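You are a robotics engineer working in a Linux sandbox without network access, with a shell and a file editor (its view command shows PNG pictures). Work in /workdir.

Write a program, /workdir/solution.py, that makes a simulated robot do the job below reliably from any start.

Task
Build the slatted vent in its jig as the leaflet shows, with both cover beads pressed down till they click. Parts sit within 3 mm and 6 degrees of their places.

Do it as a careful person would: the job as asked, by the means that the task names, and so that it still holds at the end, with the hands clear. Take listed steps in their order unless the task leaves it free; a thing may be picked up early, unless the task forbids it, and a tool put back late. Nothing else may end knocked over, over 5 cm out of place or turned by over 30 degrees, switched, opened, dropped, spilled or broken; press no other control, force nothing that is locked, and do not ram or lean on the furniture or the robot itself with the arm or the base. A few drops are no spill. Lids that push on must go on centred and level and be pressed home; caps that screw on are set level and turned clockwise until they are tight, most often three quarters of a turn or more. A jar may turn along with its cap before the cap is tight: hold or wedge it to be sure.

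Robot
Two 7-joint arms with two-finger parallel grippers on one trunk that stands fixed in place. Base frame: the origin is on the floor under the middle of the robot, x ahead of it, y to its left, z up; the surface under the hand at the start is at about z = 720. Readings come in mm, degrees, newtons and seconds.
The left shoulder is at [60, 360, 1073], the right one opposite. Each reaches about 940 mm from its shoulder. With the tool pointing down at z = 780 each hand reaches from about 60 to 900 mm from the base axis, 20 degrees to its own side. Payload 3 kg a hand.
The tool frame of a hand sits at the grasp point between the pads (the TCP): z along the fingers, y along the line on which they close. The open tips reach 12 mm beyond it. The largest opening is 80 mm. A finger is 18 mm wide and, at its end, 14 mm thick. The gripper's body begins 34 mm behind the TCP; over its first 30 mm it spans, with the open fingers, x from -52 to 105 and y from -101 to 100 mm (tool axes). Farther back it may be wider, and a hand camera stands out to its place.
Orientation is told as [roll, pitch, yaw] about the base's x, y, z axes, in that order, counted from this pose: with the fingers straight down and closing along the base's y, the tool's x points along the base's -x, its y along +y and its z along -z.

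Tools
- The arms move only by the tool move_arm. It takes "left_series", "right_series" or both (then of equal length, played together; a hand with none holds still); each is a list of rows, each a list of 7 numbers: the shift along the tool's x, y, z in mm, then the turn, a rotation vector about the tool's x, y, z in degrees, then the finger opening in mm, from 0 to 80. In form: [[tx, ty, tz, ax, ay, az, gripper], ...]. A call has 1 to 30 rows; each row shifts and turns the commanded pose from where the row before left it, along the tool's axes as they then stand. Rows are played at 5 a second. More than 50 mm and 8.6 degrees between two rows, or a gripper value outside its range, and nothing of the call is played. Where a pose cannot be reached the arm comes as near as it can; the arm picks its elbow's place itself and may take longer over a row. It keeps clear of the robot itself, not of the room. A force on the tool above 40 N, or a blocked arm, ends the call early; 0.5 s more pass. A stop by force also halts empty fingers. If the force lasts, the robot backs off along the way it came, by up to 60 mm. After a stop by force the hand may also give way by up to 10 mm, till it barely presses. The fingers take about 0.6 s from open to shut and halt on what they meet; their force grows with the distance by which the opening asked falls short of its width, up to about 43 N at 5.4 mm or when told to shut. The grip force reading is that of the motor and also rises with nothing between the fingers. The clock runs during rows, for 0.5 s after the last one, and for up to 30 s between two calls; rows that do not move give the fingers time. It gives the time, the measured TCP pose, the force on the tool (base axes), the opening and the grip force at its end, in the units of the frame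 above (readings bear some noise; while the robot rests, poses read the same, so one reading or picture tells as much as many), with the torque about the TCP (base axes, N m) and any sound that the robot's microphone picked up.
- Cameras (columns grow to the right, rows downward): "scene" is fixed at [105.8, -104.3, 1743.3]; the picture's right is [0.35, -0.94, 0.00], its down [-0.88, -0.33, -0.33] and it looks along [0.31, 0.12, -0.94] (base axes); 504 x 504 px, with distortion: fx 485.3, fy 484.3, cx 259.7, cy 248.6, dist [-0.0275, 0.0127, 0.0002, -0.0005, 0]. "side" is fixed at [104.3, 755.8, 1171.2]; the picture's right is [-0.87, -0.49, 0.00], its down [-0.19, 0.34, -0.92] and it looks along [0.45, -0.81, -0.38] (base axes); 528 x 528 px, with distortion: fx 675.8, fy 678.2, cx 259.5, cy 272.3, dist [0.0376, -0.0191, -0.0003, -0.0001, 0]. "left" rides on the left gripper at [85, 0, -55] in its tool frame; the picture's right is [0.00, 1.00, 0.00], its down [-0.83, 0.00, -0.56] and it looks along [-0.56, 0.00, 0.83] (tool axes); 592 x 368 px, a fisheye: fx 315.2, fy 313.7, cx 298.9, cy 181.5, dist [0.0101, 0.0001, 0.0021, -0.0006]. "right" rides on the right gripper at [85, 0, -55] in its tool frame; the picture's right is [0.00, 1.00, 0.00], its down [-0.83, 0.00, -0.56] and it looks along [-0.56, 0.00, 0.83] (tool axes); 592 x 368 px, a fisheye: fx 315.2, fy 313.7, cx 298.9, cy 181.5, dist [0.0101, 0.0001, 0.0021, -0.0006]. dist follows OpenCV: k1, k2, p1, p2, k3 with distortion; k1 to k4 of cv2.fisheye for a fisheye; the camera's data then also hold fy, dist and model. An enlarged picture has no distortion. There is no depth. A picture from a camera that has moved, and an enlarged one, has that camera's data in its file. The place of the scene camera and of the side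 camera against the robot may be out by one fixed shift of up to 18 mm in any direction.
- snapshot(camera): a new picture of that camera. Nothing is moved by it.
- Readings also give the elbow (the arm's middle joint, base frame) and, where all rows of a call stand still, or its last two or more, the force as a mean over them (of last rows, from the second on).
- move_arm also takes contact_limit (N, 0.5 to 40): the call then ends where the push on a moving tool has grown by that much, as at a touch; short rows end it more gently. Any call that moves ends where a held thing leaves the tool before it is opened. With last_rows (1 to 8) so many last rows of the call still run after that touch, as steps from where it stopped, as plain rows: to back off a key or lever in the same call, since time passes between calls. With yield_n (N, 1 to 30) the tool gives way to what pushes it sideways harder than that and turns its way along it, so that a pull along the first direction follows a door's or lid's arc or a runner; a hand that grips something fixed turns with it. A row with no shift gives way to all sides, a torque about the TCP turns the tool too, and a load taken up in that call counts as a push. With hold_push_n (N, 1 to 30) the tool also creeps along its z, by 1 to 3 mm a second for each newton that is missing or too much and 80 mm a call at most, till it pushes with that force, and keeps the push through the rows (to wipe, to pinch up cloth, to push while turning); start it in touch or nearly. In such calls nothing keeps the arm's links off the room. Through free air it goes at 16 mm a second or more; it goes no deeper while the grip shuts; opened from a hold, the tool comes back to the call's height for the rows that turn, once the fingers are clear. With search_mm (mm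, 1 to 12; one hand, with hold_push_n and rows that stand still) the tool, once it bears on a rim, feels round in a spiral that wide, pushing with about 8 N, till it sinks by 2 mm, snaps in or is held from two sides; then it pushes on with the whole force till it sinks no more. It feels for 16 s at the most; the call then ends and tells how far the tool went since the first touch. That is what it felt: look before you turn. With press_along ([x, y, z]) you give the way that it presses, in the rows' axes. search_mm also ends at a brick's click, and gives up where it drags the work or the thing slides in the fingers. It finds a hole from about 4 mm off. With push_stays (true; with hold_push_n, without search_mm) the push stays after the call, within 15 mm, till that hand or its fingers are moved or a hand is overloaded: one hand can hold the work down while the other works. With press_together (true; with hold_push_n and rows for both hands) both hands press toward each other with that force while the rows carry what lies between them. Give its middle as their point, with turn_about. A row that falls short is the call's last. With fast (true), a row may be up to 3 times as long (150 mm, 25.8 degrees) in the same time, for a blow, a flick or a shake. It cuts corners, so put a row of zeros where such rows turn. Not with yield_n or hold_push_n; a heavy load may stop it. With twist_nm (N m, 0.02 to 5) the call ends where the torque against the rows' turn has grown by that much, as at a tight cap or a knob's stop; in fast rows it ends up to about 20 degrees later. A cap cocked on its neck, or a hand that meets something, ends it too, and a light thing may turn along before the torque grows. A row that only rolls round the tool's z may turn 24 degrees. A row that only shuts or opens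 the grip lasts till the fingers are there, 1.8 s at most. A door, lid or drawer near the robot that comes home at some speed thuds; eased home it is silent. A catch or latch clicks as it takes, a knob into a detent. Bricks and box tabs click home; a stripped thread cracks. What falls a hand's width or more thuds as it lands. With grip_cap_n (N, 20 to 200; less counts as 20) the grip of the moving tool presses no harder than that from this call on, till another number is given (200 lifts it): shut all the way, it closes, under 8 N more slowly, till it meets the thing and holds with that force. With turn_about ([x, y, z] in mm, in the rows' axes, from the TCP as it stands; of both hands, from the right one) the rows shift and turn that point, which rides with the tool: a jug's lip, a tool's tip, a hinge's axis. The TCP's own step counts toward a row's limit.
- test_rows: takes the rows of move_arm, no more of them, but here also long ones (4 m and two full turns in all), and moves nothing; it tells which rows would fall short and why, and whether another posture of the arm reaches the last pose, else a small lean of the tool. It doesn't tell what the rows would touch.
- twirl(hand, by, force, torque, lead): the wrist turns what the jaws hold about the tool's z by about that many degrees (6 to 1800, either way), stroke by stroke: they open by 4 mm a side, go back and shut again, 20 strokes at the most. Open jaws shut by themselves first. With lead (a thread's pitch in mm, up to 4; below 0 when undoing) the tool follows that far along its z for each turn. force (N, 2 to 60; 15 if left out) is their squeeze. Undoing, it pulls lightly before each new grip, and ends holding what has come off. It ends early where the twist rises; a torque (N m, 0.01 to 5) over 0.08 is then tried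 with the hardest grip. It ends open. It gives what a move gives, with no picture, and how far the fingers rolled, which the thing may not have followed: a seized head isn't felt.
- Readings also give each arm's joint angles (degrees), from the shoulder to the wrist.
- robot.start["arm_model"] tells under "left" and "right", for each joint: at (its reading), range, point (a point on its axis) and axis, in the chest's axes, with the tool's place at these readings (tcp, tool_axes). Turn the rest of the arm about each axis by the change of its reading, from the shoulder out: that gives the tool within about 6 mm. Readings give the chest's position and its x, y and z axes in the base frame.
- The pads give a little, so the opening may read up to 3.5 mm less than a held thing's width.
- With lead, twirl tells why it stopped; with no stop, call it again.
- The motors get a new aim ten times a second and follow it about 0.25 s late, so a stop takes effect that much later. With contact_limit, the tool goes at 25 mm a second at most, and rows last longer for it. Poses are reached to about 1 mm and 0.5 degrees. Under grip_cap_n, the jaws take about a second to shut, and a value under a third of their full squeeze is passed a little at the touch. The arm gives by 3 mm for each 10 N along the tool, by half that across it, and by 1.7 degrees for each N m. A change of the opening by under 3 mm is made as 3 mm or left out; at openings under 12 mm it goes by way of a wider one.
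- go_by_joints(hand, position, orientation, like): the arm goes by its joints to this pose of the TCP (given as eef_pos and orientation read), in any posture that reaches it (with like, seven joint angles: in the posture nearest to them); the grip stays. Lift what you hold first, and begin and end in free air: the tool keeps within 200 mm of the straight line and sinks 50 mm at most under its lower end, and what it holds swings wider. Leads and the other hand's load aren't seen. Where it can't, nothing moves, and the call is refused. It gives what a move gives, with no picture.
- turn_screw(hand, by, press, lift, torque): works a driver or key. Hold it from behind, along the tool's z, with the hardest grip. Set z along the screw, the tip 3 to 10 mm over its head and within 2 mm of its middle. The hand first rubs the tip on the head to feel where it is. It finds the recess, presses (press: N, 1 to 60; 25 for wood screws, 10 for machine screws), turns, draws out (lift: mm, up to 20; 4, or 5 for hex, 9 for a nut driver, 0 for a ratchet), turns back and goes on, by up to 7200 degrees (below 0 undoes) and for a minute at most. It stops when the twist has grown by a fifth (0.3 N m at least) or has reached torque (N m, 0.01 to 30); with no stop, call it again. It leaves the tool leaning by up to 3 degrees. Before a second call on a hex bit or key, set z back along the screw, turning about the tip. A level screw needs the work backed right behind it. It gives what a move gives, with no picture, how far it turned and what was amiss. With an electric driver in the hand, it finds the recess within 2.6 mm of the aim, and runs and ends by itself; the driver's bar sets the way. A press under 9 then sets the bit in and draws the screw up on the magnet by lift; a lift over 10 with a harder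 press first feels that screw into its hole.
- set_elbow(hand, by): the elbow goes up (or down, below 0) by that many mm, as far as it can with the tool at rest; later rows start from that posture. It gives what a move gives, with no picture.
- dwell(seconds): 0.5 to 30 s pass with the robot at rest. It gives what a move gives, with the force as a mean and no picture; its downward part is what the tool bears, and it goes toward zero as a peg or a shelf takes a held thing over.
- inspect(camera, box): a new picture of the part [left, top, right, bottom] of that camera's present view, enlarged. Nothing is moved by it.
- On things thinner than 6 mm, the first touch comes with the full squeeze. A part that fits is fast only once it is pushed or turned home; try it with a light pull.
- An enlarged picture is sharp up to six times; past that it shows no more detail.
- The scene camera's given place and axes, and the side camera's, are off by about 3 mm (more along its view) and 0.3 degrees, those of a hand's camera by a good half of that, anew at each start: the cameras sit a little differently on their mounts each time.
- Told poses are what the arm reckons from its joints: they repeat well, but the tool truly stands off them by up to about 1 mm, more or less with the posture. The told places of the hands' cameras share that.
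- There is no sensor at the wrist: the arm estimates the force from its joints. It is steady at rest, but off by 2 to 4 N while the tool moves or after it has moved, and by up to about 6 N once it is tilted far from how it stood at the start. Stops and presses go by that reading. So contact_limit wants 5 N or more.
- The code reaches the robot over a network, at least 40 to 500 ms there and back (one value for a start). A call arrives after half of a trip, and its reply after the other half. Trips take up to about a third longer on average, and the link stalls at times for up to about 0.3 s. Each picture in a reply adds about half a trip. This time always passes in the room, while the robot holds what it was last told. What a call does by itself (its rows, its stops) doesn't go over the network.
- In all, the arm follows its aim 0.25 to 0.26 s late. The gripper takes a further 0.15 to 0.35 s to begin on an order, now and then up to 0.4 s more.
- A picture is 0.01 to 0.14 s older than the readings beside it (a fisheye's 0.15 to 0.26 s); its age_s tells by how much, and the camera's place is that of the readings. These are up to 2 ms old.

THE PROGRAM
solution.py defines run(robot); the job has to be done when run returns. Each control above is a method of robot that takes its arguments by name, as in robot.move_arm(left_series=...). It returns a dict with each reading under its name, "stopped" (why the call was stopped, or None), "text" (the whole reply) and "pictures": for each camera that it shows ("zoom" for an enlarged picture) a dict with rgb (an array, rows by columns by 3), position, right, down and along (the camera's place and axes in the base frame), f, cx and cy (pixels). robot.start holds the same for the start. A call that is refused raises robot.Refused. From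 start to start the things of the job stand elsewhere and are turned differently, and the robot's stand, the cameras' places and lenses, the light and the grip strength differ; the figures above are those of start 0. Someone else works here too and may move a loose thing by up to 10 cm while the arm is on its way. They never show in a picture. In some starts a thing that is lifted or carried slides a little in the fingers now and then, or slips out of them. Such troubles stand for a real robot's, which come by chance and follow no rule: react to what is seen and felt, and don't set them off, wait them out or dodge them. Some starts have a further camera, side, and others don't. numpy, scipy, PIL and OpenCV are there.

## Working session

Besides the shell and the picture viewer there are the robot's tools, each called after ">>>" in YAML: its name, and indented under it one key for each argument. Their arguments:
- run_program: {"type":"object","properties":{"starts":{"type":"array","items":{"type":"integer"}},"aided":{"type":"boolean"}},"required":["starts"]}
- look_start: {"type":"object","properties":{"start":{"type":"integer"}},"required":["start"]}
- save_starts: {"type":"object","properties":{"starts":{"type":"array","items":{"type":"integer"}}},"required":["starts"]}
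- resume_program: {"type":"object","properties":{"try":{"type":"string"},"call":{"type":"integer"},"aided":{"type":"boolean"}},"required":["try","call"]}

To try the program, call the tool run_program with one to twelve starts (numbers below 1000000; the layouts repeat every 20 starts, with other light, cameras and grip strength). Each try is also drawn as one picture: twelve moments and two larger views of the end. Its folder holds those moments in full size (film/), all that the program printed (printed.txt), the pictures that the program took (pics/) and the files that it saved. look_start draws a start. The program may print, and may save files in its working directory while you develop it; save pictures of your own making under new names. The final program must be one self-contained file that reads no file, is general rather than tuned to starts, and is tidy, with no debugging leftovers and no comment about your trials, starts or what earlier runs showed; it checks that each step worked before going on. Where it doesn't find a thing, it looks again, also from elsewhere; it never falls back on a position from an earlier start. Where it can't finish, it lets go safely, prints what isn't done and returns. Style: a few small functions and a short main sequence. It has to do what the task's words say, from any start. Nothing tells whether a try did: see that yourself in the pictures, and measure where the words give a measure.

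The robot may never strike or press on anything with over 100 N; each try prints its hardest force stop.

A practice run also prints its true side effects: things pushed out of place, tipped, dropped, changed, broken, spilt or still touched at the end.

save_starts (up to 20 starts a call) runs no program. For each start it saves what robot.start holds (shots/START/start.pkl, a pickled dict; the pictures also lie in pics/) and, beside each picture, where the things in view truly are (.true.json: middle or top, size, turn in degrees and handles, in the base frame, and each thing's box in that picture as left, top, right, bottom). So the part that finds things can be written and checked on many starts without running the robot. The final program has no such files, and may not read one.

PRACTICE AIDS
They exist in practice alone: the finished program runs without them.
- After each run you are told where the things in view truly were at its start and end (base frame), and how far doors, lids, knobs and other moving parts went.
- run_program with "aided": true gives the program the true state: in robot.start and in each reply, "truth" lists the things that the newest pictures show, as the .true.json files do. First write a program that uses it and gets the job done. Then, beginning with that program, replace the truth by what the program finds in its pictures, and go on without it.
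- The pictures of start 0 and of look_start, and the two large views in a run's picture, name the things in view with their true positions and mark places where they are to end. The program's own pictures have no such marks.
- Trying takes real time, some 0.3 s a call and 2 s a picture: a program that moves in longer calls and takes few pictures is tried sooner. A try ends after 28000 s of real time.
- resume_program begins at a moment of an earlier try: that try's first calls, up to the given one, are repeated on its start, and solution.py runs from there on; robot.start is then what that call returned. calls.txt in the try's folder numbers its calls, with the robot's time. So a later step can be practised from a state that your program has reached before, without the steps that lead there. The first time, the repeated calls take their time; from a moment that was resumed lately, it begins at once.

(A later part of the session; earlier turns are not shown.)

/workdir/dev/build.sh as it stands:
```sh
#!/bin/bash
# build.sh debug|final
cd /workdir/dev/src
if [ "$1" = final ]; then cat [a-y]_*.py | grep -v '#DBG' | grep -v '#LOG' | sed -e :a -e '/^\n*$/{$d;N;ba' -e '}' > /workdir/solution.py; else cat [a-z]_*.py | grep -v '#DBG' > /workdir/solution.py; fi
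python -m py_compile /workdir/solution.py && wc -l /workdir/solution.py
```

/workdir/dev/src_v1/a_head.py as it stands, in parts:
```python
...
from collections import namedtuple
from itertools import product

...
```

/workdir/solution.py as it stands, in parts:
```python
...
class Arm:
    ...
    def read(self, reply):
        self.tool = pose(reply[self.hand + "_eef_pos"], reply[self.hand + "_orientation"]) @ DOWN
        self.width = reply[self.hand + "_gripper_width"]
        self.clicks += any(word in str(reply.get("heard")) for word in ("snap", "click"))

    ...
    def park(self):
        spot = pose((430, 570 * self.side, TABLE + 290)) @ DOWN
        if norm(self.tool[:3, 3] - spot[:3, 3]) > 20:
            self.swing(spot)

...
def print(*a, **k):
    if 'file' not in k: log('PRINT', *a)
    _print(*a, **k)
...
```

```bash
cd /workdir; cat dev/src/e_job.py
```

```text
# ---------------------------------------------------------------- the job

Step = namedtuple("Step", "part seat entry supply")    # all three places in the jig's frame


def leaflet():
    """The steps in their order. A part is let go at entry; a slat slides home from there."""
    yield Step(STILE, FAR, FAR, (180, 40))
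    for y in (-108, 108):
        yield Step(RAIL, pose((0, y, -0.5)), pose((0, y, -0.5)), (40, -260))
    for y in (*MOUTHS[2::-1], *MOUTHS[:2:-1]):
        seat = pose((0, y + 13.6, -16.4), (40, 0, 0)) @ pose((0, 0, 17.5))
        yield Step(SLAT, seat, pose((0, y + 0.5, 0), (30, 0, 0)) @ pose((0, 0, 26)), (50, 235))
    for stile in (FAR, NEAR):
        yield Step(BEAD, raised(stile, 9), raised(stile, 11), (40, -280))


def way_in(part):
    """The poses through which a part goes to its entry pose, counted from that."""
    length, _, height = part.size
    return [pose((x, y, (front + back) / 2 - height), (0, np.degrees((back - front) / length), 0)) @ pose((0, 0, height))
            for x, y, front, back in part.way]


class Bench:
    def __init__(self, robot):
        self.arms = left, right = Arm(robot, "left"), Arm(robot, "right")
        left.partner, right.partner = right, left
        self.jig, self.built, self.taken = None, [(NEAR, STILE)], None

    def blocks(self):
        return [block(self.jig @ seat, part.size) for seat, part in self.built]

    def survey(self, spot, over, blocks=()):
        """A view from above of the bench round a spot."""
        lean = np.clip((480 - spot[0]) / 6, 0, 28)
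        goal = pose((*spot[:2], TABLE + BOARD + FRAME), (0, lean, 0)) @ pose((-0.3 * over, 0, over)) @ DOWN
        arm = min(self.arms, key=lambda arm: arm.bearing(goal)[0])
        arm.approach(goal, 80)
        if not arm.calibrated:
            arm.calibrate()
        return arm.look(blocks)

    def find_jig(self):
        for spot in ((480, 50), (380, 250), (380, -200), (680, 250), (680, -200), (700, 0), (300, 0)):
            view = self.survey(spot, 300)
            stiles = view.search(NEAR_STILE, np.array([*spot, TABLE + BOARD + FRAME]), 240, range(0, 360, 2))
            jig, quality = best_of(view.fit(JIG, T @ inv(NEAR), (3, 3, 5, 0.2, 0.2, 2)) for T in stiles)
            if quality > 0.5:
                jig, quality = self.survey(jig[:2, 3], 140).fit(JIG, jig, (3, 3, 3, 0.1, 0.1, 1))
            if quality > 0.6:
                self.jig = pose(jig[:3, 3], (0, 0, yaw_of(jig)))
                return
        raise Trouble("the jig is not to be seen")

    def is_built_in(self, T):
        return any((np.abs(apply(inv(self.jig @ seat), T[:3, 3])) < (part.size[0] / 2, 14, 40)).all()
                   for seat, part in self.built)

    def sightings(self, part, near):
        """Poses at which a loose part seems to stand, from ever farther viewpoints round a place."""
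        grid = [apply(self.jig, (x, y, 0)) for x in (-50, 150) for y in range(-420, 421, 210)]
        for spot in [near, *sorted(grid, key=lambda spot: norm(spot - near))][:3]:
            view, fits = self.survey(spot, 250, self.blocks()), []
            for rest in part.rests:
                level = self.jig[2, 3] - FRAME - BOARD + rest + part.size[2]
                yaws = range(0, 360 if part is STILE else 180, 2)
                fits += [view.fit(part.edges, T, (3, 3, 0.2, 0.1, 0.1, 2), part.size)
                         for T in view.search(part.edges, np.array([*spot[:2], level]), 200, yaws)]
            shown = []
            for T, quality in sorted(fits, key=lambda fit: -fit[1]):
                if quality > 0.6 and not self.is_built_in(T) and all(norm(T[:2, 3] - p) > 12 for p in shown):
                    shown.append(T[:2, 3])
                    yield T

    def choose_grip(self, step, T):
        """The arm that takes a part at T to its seat most easily, the part's pose as it faces that arm, and the grip."""
        options = []
        for arm, turn in product(self.arms, (0,) if step.part is STILE else (0, 180)):
            backward = arm.side > 0 and abs(yaw_of(step.seat)) > 45
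            grip = pose((0, 0, step.part.hold), (0, 0, 180 * backward)) @ DOWN
            facing = T @ pose(rpy=(0, 0, turn))
            strains = sorted([arm.strain(facing @ grip), arm.strain(self.jig @ step.seat @ grip)], reverse=True)
            options.append(((strains[0] + 0.1 * strains[1], abs(arm.bearing(facing @ grip)[1])), arm, facing, grip))
        return min(options, key=lambda option: option[0])[1:]

    def look_closely(self, arm, part, T, grip):
        """Hovers over a sighting; gives the part's pose if it is there."""
        arm.approach(raised(T @ grip, 70), max(part.size[1] + 7, 16))
        if not arm.calibrated:
            arm.calibrate()
            arm.go(opening=max(part.size[1] + 7, 16), rest=4)
        view = arm.look(self.blocks())
        starts = [T, *view.search(part.edges, T[:3, 3], 16, yaw_of(T) + np.arange(-8, 9, 2), 3)]
        T, quality = best_of(view.fit(part.edges, start, (3, 3, 0.1, 0.05, 0.05, 2), part.size) for start in starts)
        return pose(T[:3, 3], (0, 0, yaw_of(T))) if quality > 0.6 else None

    def pick(self, step, near):
        """Finds a loose part and lifts it; gives the arm and the tool's pose on the part."""
        part = step.part
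        for sighting in self.sightings(part, near):
            arm, T, grip = self.choose_grip(step, sighting)
            T = self.look_closely(arm, part, T, grip)
            if T is not None:
                break
        else:
            raise Trouble(f"no {part.name} is to be seen")
        self.last_seen = T[:3, 3]
        arm.go(raised(T @ grip, 22 - part.hold))
        arm.settle(raised(T @ grip, 16 - part.hold), 0.8)
        if arm.go(T @ grip, step=8, contact_limit=10):
            raise Trouble(f"the fingers do not get down beside the {part.name}")
        arm.go(opening=0, rest=3)
        self.taken = arm, arm.tool
        T, quality = arm.look().fit(part.edges, T, (1.5, 1.5, 0.1, 0.02, 0.02, 1), part.size)
        if quality < 0.4 or abs(arm.width - part.size[1]) > 4:
            raise Trouble(f"the {part.name} is not in the fingers")
        grip = inv(T) @ arm.tool
        arm.go(raised(arm.tool, 45), step=15)
        return arm, grip

    def sight_grip(self, arm, view, part, grip):
        """Where the tool holds the part now: it may have slid in the fingers."""
        T = arm.tool @ inv(grip)
        fits = [view.fit(part.edges, T @ pose((0, 0, z), (0, pitch, 0)), (0.1, 0.5, 2, 0.02, 2, 0.5), part.size)
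                for z, pitch in product((0, -3, -6), (0, -3, 3, -6, 6))]
        T, _ = best_of([(fits[0][0], fits[0][1] + 0.05), *fits])
        return inv(T) @ arm.tool

    def sight_jig(self, view):
        """The jig as this view shows it, which takes the arm's own small errors into account."""
        jig, quality = view.fit(STILES, self.jig, (1.5, 1.5, 0.5, 0.05, 0.05, 0.1))
        return jig if len(self.built) > 1 and quality > 0.45 else self.jig

    def insert(self, arm, step, grip):
        """Sets the held part into its place, trying a little to each side where it catches."""
        part, way = step.part, way_in(step.part)
        aside = pose((-35 * np.sign(step.entry[0, 3]) if part is BEAD else 0, 0, 0))
        over = self.jig[2, 3] + 25 + part.size[2] + part.hold
        arm.travel(self.jig @ aside @ step.entry @ raised(way[0], 4) @ grip, over)
        view = arm.look(self.blocks())
        grip = self.sight_grip(arm, view, part, grip)
        view.blocks.append(block(arm.tool @ inv(grip), part.size))
        entry = self.sight_jig(view) @ step.entry
        for x, y in NUDGES:
            first, *between, last = (entry @ pose((x, y, 0)) @ T @ grip for T in way)
            arm.settle(first)
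            if not (between and arm.go(*between, step=2.5, contact_limit=25)):
                arm.go(last, step=2.5, contact_limit=8)
            grip = self.sight_grip(arm, arm.look(self.blocks()), part, grip)
            ends = apply(inv(entry) @ arm.tool @ inv(grip), [(-part.size[0] / 2, 0, 0), (part.size[0] / 2, 0, 0)])
            if DEBUG is None: log('   ENDS', part.name, ends[:, 2], ends.mean(0)[:2], ends[:, 1])  #LOG
            if ends[:, 2].max() < 2.5:
                return self.let_go(arm)
            arm.go(entry @ way[0] @ grip, step=10)
        raise Trouble(f"the {part.name} does not go in")

    def let_go(self, arm):
        self.taken = None
        arm.go(opening=min(max(arm.width + 13, 20), 80), rest=3)
        arm.go(arm.tool @ pose((0, 0, -22)), step=15)

    def over(self, arm, seat, x, height):
        """The tool upright over a place along a seat."""
        yaw = yaw_of(self.jig) - 90 * arm.side * (abs(yaw_of(seat)) > 45)
        return pose(apply(self.jig @ seat, (x, 0, 0)) + (0, 0, height), (0, 0, yaw)) @ DOWN

    def press(self, arm, seat, force):
        """Pushes a bead onto its two pins with the shut fingertips."""
        for x in PINS:
            arm.travel(self.over(arm, seat, x, 30), self.jig[2, 3] + 42, opening=0)
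            arm.go(self.over(arm, seat, x, -2), step=2, contact_limit=force)
            arm.go(self.over(arm, seat, x, 30))

    def is_seated(self, arm, step):
        part, seat = step.part, step.seat
        arm.travel(self.over(arm, seat, 0, 55), 0, opening=60)
        view = arm.look([*self.blocks(), block(self.jig @ seat, part.size)])
        place = self.sight_jig(view) @ seat
        view.blocks.pop()
        T, quality = view.fit(part.edges, place, (1, 0.03 if part is SLAT else 1, 2, 0.02, 0.1, 0.5), part.size)
        off = inv(place) @ T
        return quality > 0.45 and norm(off[:3, 3]) < 3.5 and norm(turn_of(off)) < 3

    def fit_part(self, step):
        arm, grip = self.pick(step, self.last_seen)
        clicks = arm.clicks
        self.insert(arm, step, grip)
        for force in (28, 36) if step.part is BEAD else ():
            self.press(arm, step.seat, force)
            if arm.clicks > clicks:
                break
        if not self.is_seated(arm, step):
            raise Trouble(f"the {step.part.name} does not sit in its place")

    def recover(self):
        """Puts back what a hand still holds, and draws the hands away."""
        if self.taken:
            arm, origin = self.taken
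            if arm.width > 3 and norm(arm.tool[:3, 3] - origin[:3, 3]) > 3:
                arm.travel(raised(origin, 20), self.jig[2, 3] + 65)
                arm.go(origin, step=4, contact_limit=7)
            self.let_go(arm)

    def do(self, step):
        self.last_seen = apply(self.jig, (*step.supply, 0))
        for _ in range(3):
            try:
                self.fit_part(step)
                self.built.append((step.seat, step.part))
                return
            except Trouble as trouble:
                print(trouble)
                self.recover()
                if "sit in" in str(trouble): raise  #LOG
        raise Trouble(f"a {step.part.name} could not be fitted")


NUDGES = [(0, 0), (0, 0.8), (0, -0.8), (1, 0), (-1, 0)]


def run(robot):
    bench = Bench(robot)
    try:
        bench.find_jig()
        for step in leaflet():
            bench.do(step)
        print("The vent is built.")
    except Trouble as trouble:
        print("Not done:", trouble)
    for arm in bench.arms:
        arm.park()
```

```bash
cd /workdir; cat dev/src/z_debug.py dev/z_drop.py dev/fall.py dev/lib.py dev/data.py; ls runs
```

```text
# ======== DEBUG HARNESS
import pickle, sys, traceback, time
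np.set_printoptions(precision=2, suppress=True, linewidth=220)
DEBUG = None
_LOG = open('log.txt', 'a'); _N = [0]; _S = dict(time=0, truth=None, view=None)
def log(*a): print('%5.1f' % _S['time'], *a, file=_LOG, flush=True)
def _vec(T): return np.r_[T[:3, 3], turn_of(T)]
def _p(T): return np.r_[T[:3, 3], Rotation.from_matrix(T[:3, :3]).as_euler('xyz', degrees=True)]
class _Robot:
    def __init__(s, r): s.r = r; s.start = r.start; s.Refused = r.Refused; s.n = 0
    def __getattr__(s, name):
        def call(**kw):
            try: r = getattr(s.r, name)(**kw); s.n += 1
            except s.r.Refused as e: log('   REFUSED', name, str(e)[:150]); raise
            _S['time'] = r.get('time', _S['time'])
            if name == 'inspect': _S['truth'] = r.get('truth'); _S['pic'] = r['pictures']['zoom']
            if r.get('stopped') or r.get('heard'):
                h = 'left' if 'left_series' in kw else 'right'
                log('   call', s.n, 'stop:', str(r.get('stopped'))[:70], 'heard:', r.get('heard'), r.get(h + '_eef_pos'), r.get(h + '_ft_force'))
            _S['n'] = s.n
            if 'time' in r: _S['r'] = r
            for k in r:
                if 'out of reach' in k: log('   REACH', k[:10], r[k])
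            return r
        return call
_look = Arm.look
def _dlook(self, blocks=()):
    before = self.tool; v = _look(self, blocks); _N[0] += 1
    who = sys._getframe(1).f_code.co_name; p = dict(_S['pic']); p['rgb'] = cv2.imencode('.png', p['rgb'][:, :, ::-1])[1]
    pickle.dump(dict(pics=[p], eye=v.eye, blocks=v.blocks, tool=self.tool, w=self.width, hand=self.hand, truth=_S['truth'], jig=_S['bench'].jig, built=[(T, q.name) for T, q in _S['bench'].built]), open(f'v{_N[0]:03d}_{who}.pkl', 'wb'))
    log(f'LOOK v{_N[0]:03d} call', _S['n'], who, self.hand[0], 'w', self.width, _p(self.tool @ DOWN).round(1), np.round(_S['r'][self.hand + '_joint angles']).astype(int))
    _S['view'] = v; v.fits = []
    return v
Arm.look = _dlook
_fit = View.fit
def _dfit(self, edges, T, slack, size=None, *a, **k):
    R, q = _fit(self, edges, T, slack, size, *a, **k); f = sys._getframe(1)
    who = f.f_code.co_name
    if who.startswith('<') or who in ('calibrate', 'sightings'): self.fits.append((R, q))
    else: log('   fit', who, '%.2f' % q, 'shift', _vec(inv(T) @ R), _truth(R, size))
    return R, q
View.fit = _dfit
_best = best_of
def best_of(fits):
    fits = list(fits); R, q = _best(fits); f = sys._getframe(1); part = f.f_locals.get('part'); T = f.f_locals.get('T')
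    log('   best', f.f_code.co_name, '%.2f' % q, _vec(inv(T) @ R) if T is not None else _p(R), _truth(R, part.size if part else None))
    return R, q
def _truth(R, size):
    if not size or not _S['truth']: return ''
    c = apply(R, (0, 0, -size[2] / 2 + 4 * (size[2] == 36))); ts = [t for t in _S['truth'] if 'tilt' in t]
    if not ts: return ''
    t = min(ts, key=lambda t: norm(np.array(t['centre']) - c))
    return '| %s est-true %s tilt %s' % (t['name'].split()[-1], np.round(c - t['centre'], 1), t['tilt'])
_sight = Bench.sightings
def _dsight(self, part, near, *a, **k):
    for T in _sight(self, part, near, *a, **k):
        v = _S['view']; qs = sorted([q for _, q in v.fits], reverse=True)
        log('   SIGHT', part.name, _p(inv(self.jig) @ T), 'q', [round(float(q), 2) for R, q in v.fits if R is T], np.array(qs[:10]), _truth(T, part.size)); yield T
Bench.sightings = _dsight
_go = Arm.go
def _dgo(self, *goals, **k):
    r = _go(self, *goals, **k)
    if 'contact_limit' in k: log('   guarded', sys._getframe(1).f_code.co_name, 'left', _vec(inv(goals[-1]) @ self.tool), r)
    return r
Arm.go = _dgo
_print = print
def print(*a, **k):
    if 'file' not in k: log('PRINT', *a)
    _print(*a, **k)
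_init = Bench.__init__
def _dinit(self, robot): _S['bench'] = self; _S['r'] = robot.start; _init(self, robot)
Bench.__init__ = _dinit
_run = run
def run(robot):
    t = time.time()
    try: _run(_Robot(robot))
    except Exception: log(traceback.format_exc()); raise
    _print('calls', _S['n'], 'pics', _N[0], 'sim %.0f' % _S['time'], 'real %.0f' % (time.time() - t))

# ---- drop data collection
import random
_rng = random.Random()
def _drop(bench, step):
    arm, grip = bench.pick(step, apply(bench.jig, (*step.supply, 0))); part = step.part
    goal = bench.jig @ step.entry @ raised(way_in(part)[0], 4) @ grip
    rows = []
    real = arm.robot.move_arm
    over = bench.jig[2, 3] + 25 + part.size[2] + part.hold
    class Catch:
        def move_arm(s, **k): rows.extend(k[arm.hand + '_series']); return _S['r'] | dict(stopped=None)
    r0 = arm.robot; arm.robot = Catch(); arm.travel(goal, over); arm.robot = r0
    k = _rng.randrange(0, len(rows) - 2)
    rows = rows[:k + 4]
    for r in rows[k:]: r[6] = part.size[1] + 9.0
    arm.opening = part.size[1] + 9.0
    arm.read(arm.robot.move_arm(**{arm.hand + '_series': rows})); bench.taken = None
    at = arm.tool[:3, 3].copy(); log('DROP', part.name, k, at)
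    arm.go(rest=4)
    bench.survey(at, 250, bench.blocks()); log('   TRUTH', [(t['name'], t['centre'], t['yaw'], t['tilt']) for t in _S['truth'] if t.get('tilt', 0) not in (0, 40)])
    bench.survey(at + (60, 40, 0), 200, bench.blocks())
def _run(robot):
    bench = Bench(robot); bench.find_jig()
    _rng.seed(int(robot.start['left_eef_pos'][0] * 10))
    steps = list(leaflet()); n = _rng.choice([3, 3, 4, 5, 6])
    for step in steps[:n]: bench.do(step)
    for step in steps[n:]:
        try: _drop(bench, step)
        except Trouble as t: log('T', t); bench.recover()
from lib import *
def box_edges(size):
    l, w, h = np.divide(size, (2, 2, 1))
    posts = [line((x, y, 0), (x, y, -h)) for x in (-l, l) for y in (-w, w)]
    return np.vstack([oblong(-l, l, -w, w), oblong(-l, l, -w, w, -h), *posts])
def unit(v): return v / norm(v, axis=-1, keepdims=True)
def faces(self, length, width, middle, radius, count=30, tries=3000):
    half = radius + length // 2
    maps = np.array([cv2.GaussianBlur(cv2.dilate(m, np.ones((3, 3))), (0, 0), 1) for m in self.edge_maps(middle, half)])
    eye, rng, found = self.eye[:3, 3], np.random.default_rng(0), []
    at_height = lambda rays, z: eye + rays * (z - eye[2]) / rays[..., 2:]
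    along, across = np.linspace(-0.45, 0.45, 8), np.array([-0.3, 0, 0.3])
    outline = np.array([*product(along, (-0.5, 0.5)), *product((-0.5, 0.5), across)]) * (length, width)
    grey = cv2.normalize(self.tones.mean(2), None, 0, 255, cv2.NORM_MINMAX, cv2.CV_8U)
    for segment in cv2.createLineSegmentDetector().detect(grey)[0].reshape(-1, 2, 2):
        rays = np.c_[(segment - self.centre) / self.f, (1, 1)] @ self.eye[:3, :3].T
        a, b = at_height(rays, middle[2])
        if not 0.25 < norm(b - a) / length < 1.2 or norm((a + b) / 2 - middle) > half:
            continue
        z, slope, slide, roll = rng.uniform((TABLE, -0.35, -0.5, 0), (TABLE + 80, 0.35, 0.5, 2 * np.pi), (tries, 4)).T[..., None]
        a, b = at_height(rays[0], z), at_height(rays[1], z + slope * norm(b - a))
        x = unit(b - a)
        level = unit(np.cross((0, 0, 1), x))
        y = np.cos(roll) * level + np.sin(roll) * np.cross(x, level)
        centre = (a + b) / 2 + x * slide * (length + 4 - norm(b - a, axis=1, keepdims=True)) + y * width / 2
        spots = at_height(centre[:, None] + outline @ np.stack([x, y], 1) - eye, middle[2]) - middle + half
        run = spots[:, [14] * 16 + [18] * 3 + [21] * 3] - spots[:, [0] * 16 + [16] * 3 + [19] * 3]
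        ways = np.rint(np.arctan2(run[..., 1], run[..., 0]) * 16 / np.pi).astype(int) % 16
        u, v, _ = np.moveaxis(np.clip(np.rint(spots), 0, 2 * half).astype(int), 2, 0)
        s = maps[ways, v, u]
        score = s[:, 0:16:2].mean(1) * s[:, 1:16:2].mean(1) * (s[:, 16:19].mean(1) + 0.2) * (s[:, 19:].mean(1) + 0.2)
        normal = np.cross(x, y); facing = (normal * unit(eye - centre)).sum(1)
        score *= np.abs(facing) > 0.25
        for i in np.argsort(-score)[:3]:
            T = np.eye(4); k = np.sign(facing[i])
            T[:3] = np.transpose([x[i], k * y[i], k * normal[i], centre[i]])
            found.append((T, score[i]))
    return sorted(found, key=lambda f: -f[1])[:count]
def cases(kind='slat'):
    for d,txt,vs in pickle.load(open('/workdir/dev/drops.pkl','rb')):
        if not txt.startswith(kind): continue
        at=np.array([float(x) for x in txt.split('[')[1].strip(' ]').split()])
        A,B=[view_of(f'{d}/{v}_survey.pkl') for v in vs]
        prev=load(glob.glob(f'{d}/v{int(vs[0][1:])-3:03d}_*.pkl')[0])
        key='slat' if kind=='slat' else 'bead'
        now={tuple(t['centre']):t for t in A.d['truth']+B.d['truth'] if key in t['name']}
        old=[np.array(t['centre']) for f in sorted(glob.glob(d+'/v*_survey.pkl')) if f<f'{d}/{vs[0]}' for t in pickle.load(open(f,'rb'))['truth'] if key in t['name']]
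        new=[t for c,t in now.items() if min([norm(np.array(c)-o) for o in old]+[99])>3]
        t=min(new or now.values(),key=lambda t:norm(np.array(t['centre'])[:2]-at[:2]))
        yield d[-7:]+vs[0],at,A,B,t,list(now.values())
if __name__=='__main__':
    size=(143,35,6); E=box_edges(size); ims=[]
    for name,at,A,B,t,al in cases():
        t0=time.time(); c=faces(A,143,35,np.array([*at[:2],765]),70,60); t1=time.time()
        mid=lambda T:apply(T,(0,0,-3)); err=lambda T:norm(mid(T)-t['centre']); errall=lambda T:min(norm(mid(T)-u['centre']) for u in al)
        fits=[]
        for T,s in c:
            T,qa=A.fit(E,T,(4,4,8,10,6,3),size,(3,2,1,.5,.3)); T2,qb=B.fit(E,T,(3,3,3,5,3,2),size,(2,1,.5,.3)); T3,qa2=A.fit(E,T2,(1,1,1,1,1,1),size,(1,.5,.3))
            fits.append((T3,qa,qb,qa2,s))
        good=[(i,f) for i,f in enumerate(fits) if err(f[0])<5]; bad=[f for f in fits if errall(f[0])>8]
        Q=lambda f:(f[2]*f[3])**.5
        g=max(good,key=lambda x:Q(x[1])) if good else None; b=max(bad,key=Q) if bad else None
        print(name,'off %.0f'%norm(np.array(t['centre'])[:2]-at[:2]),'z',t['centre'][2],'tilt',t['tilt'],'n',len(good),'rank',good[0][0] if good else '-', 'true',np.array(g[1][1:4]) if g else None,'err %.1f'%err(g[1][0]) if g else '','false',np.array(b[1:4]) if b else None, (mid(b[0])-A.d['jig'][:3,3]).round() if b else '','%.1f %.1f'%(t1-t0,time.time()-t1),flush=True)
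import sys,glob,pickle,time; sys.path.insert(0,'/workdir/dev')
from data import load,grid
DEBUG={}
for _f in sorted(glob.glob('/workdir/dev/src/[a-y]_*.py')): exec(compile(open(_f).read(),_f,'exec'))
np.set_printoptions(precision=2,suppress=True,linewidth=200)
def vec(T): return np.r_[T[:3,3],turn_of(T)]
def eye_of(p):
    E=np.eye(4); E[:3]=np.array([p[k] for k in('right','down','along','position')]).T; return E
def draw(v,dbgs,k=2):
    im=cv2.resize(v.rgb,None,fx=k,fy=k,interpolation=cv2.INTER_CUBIC)
    for d in dbgs:
        for e,s in zip(d.get('ends',[]),d.get('sup',[])):
            m=(e.mean(0)+.5)*k-.5; cv2.circle(im,tuple(int(x) for x in np.round(m*16)),36,(0,255,0) if s>.4 else (255,0,0),-1,cv2.LINE_AA,4)
    return im
BO=dict(enumerate([(460,40),(510,-10),(510,90),(610,-10),(510,40),(610,-10),(460,-10),(560,40),(610,90),(560,90),(610,90),(560,140),(460,-10),(610,-10),(460,90),(660,40),(510,-10),(460,-10),(510,140),(610,140)]))
def jig_true(s): b=BO[s%20]; return pose((b[0]-60,b[1],773))
_M={}
def old_view(s,f):
    "calibrated view of the aided data set; returns view, tool pose"
    d=load(f); h=d['hand']
    if (s,h) not in _M:
        r=pickle.load(open(f'/workdir/shots/{s}/start.pkl','rb'))
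        told=inv(pose(r[h+'_eef_pos'],r[h+'_orientation'])@DOWN)@eye_of(r['pictures'][h])
        c=[load(g) for g in sorted(glob.glob(f'/workdir/runs/009_start{s}/d*survey.pkl'))[:-1]]
        c=max([x for x in c if x['hand']==h],key=lambda x:x['w'])
        T,q=View(c['pics'][1],told,[]).fit(pad_edges(c['w']),np.eye(4),(3,3,3,.17,.17,.17),blurs=(3,2,1,.5,.25,.15))
        _M[s,h]=told,inv(T)@told
    told,true=_M[s,h]; p=d['pics'][1]; tool=eye_of(p)@inv(told)
    v=View(p,tool@true,hand_blocks(tool,d['w'])); v.rgb=p['rgb']; v.tool=tool; v.d=d
    return v
PARTS={p.name:p for p in (STILE,RAIL,SLAT,BEAD)}
def view_of(f):
    d=load(f); v=View(d['pics'][0],d['eye'],d['blocks']); v.rgb=d['pics'][0]['rgb']; v.d=d; v.tool=d['tool']; return v
import pickle,glob,cv2,numpy as np
def load(f):
    d=pickle.load(open(f,'rb'))
    for p in d['pics']: p['rgb']=np.ascontiguousarray(cv2.imdecode(p['rgb'],1)[:,:,::-1])
    return d
def grid(ims,cols,size,out='/workdir/dev/v.png'):
    ims=[cv2.resize(i,(size,size*i.shape[0]//i.shape[1]),interpolation=cv2.INTER_AREA) for i in ims]
    h=max(i.shape[0] for i in ims); W=np.zeros((h*((len(ims)+cols-1)//cols),size*cols,3),np.uint8)
    for k,i in enumerate(ims): W[k//cols*h:k//cols*h+i.shape[0],k%cols*size:(k%cols+1)*size]=i
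    cv2.imwrite(out,W[:,:,::-1])
002_start4
003_start4
004_start4
005_start4
006_start4
007_start3
008_start3
009_start0
009_start1
009_start2
009_start4
009_start5
009_start6
010_start0
010_start19
010_start3
011_start0
012_start10
012_start11
012_start12
012_start14
012_start15
012_start7
012_start8
012_start9
013_start0
013_start10
013_start12
013_start13
013_start14
013_start15
013_start19
013_start2
014_start0
014_start1
014_start11
014_start14
014_start16
014_start18
014_start4
014_start7
```

```bash
cd /workdir; cp -r dev/src dev/src_v2; python - <<'E'
import re
p='dev/src/e_job.py'; s=open(p).read()
s=s.replace("norm(spot - near))][:3]:","norm(spot - near))]:")
s=s.replace('''    except Trouble as trouble:
        print("Not done:", trouble)
    for arm in bench.arms:
        arm.park()
''','''    except (Trouble, robot.Refused) as trouble:
        print("Not done:", trouble)
    for arm in bench.arms:
        with suppress(Trouble, robot.Refused):
            arm.park()
''')
open(p,'w').write(s)
p='dev/src/a_head.py'; s=open(p).read()
s=s.replace("from itertools import product","from contextlib import suppress\nfrom itertools import product")
open(p,'w').write(s)
E
dev/build.sh final; grep -n "DEBUG\|log(" solution.py
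```

```text
594 /workdir/solution.py
158:        self.tones = cv2.GaussianBlur(np.log(picture["rgb"].astype(np.float32) + 25), (0, 0), 0.8)
```

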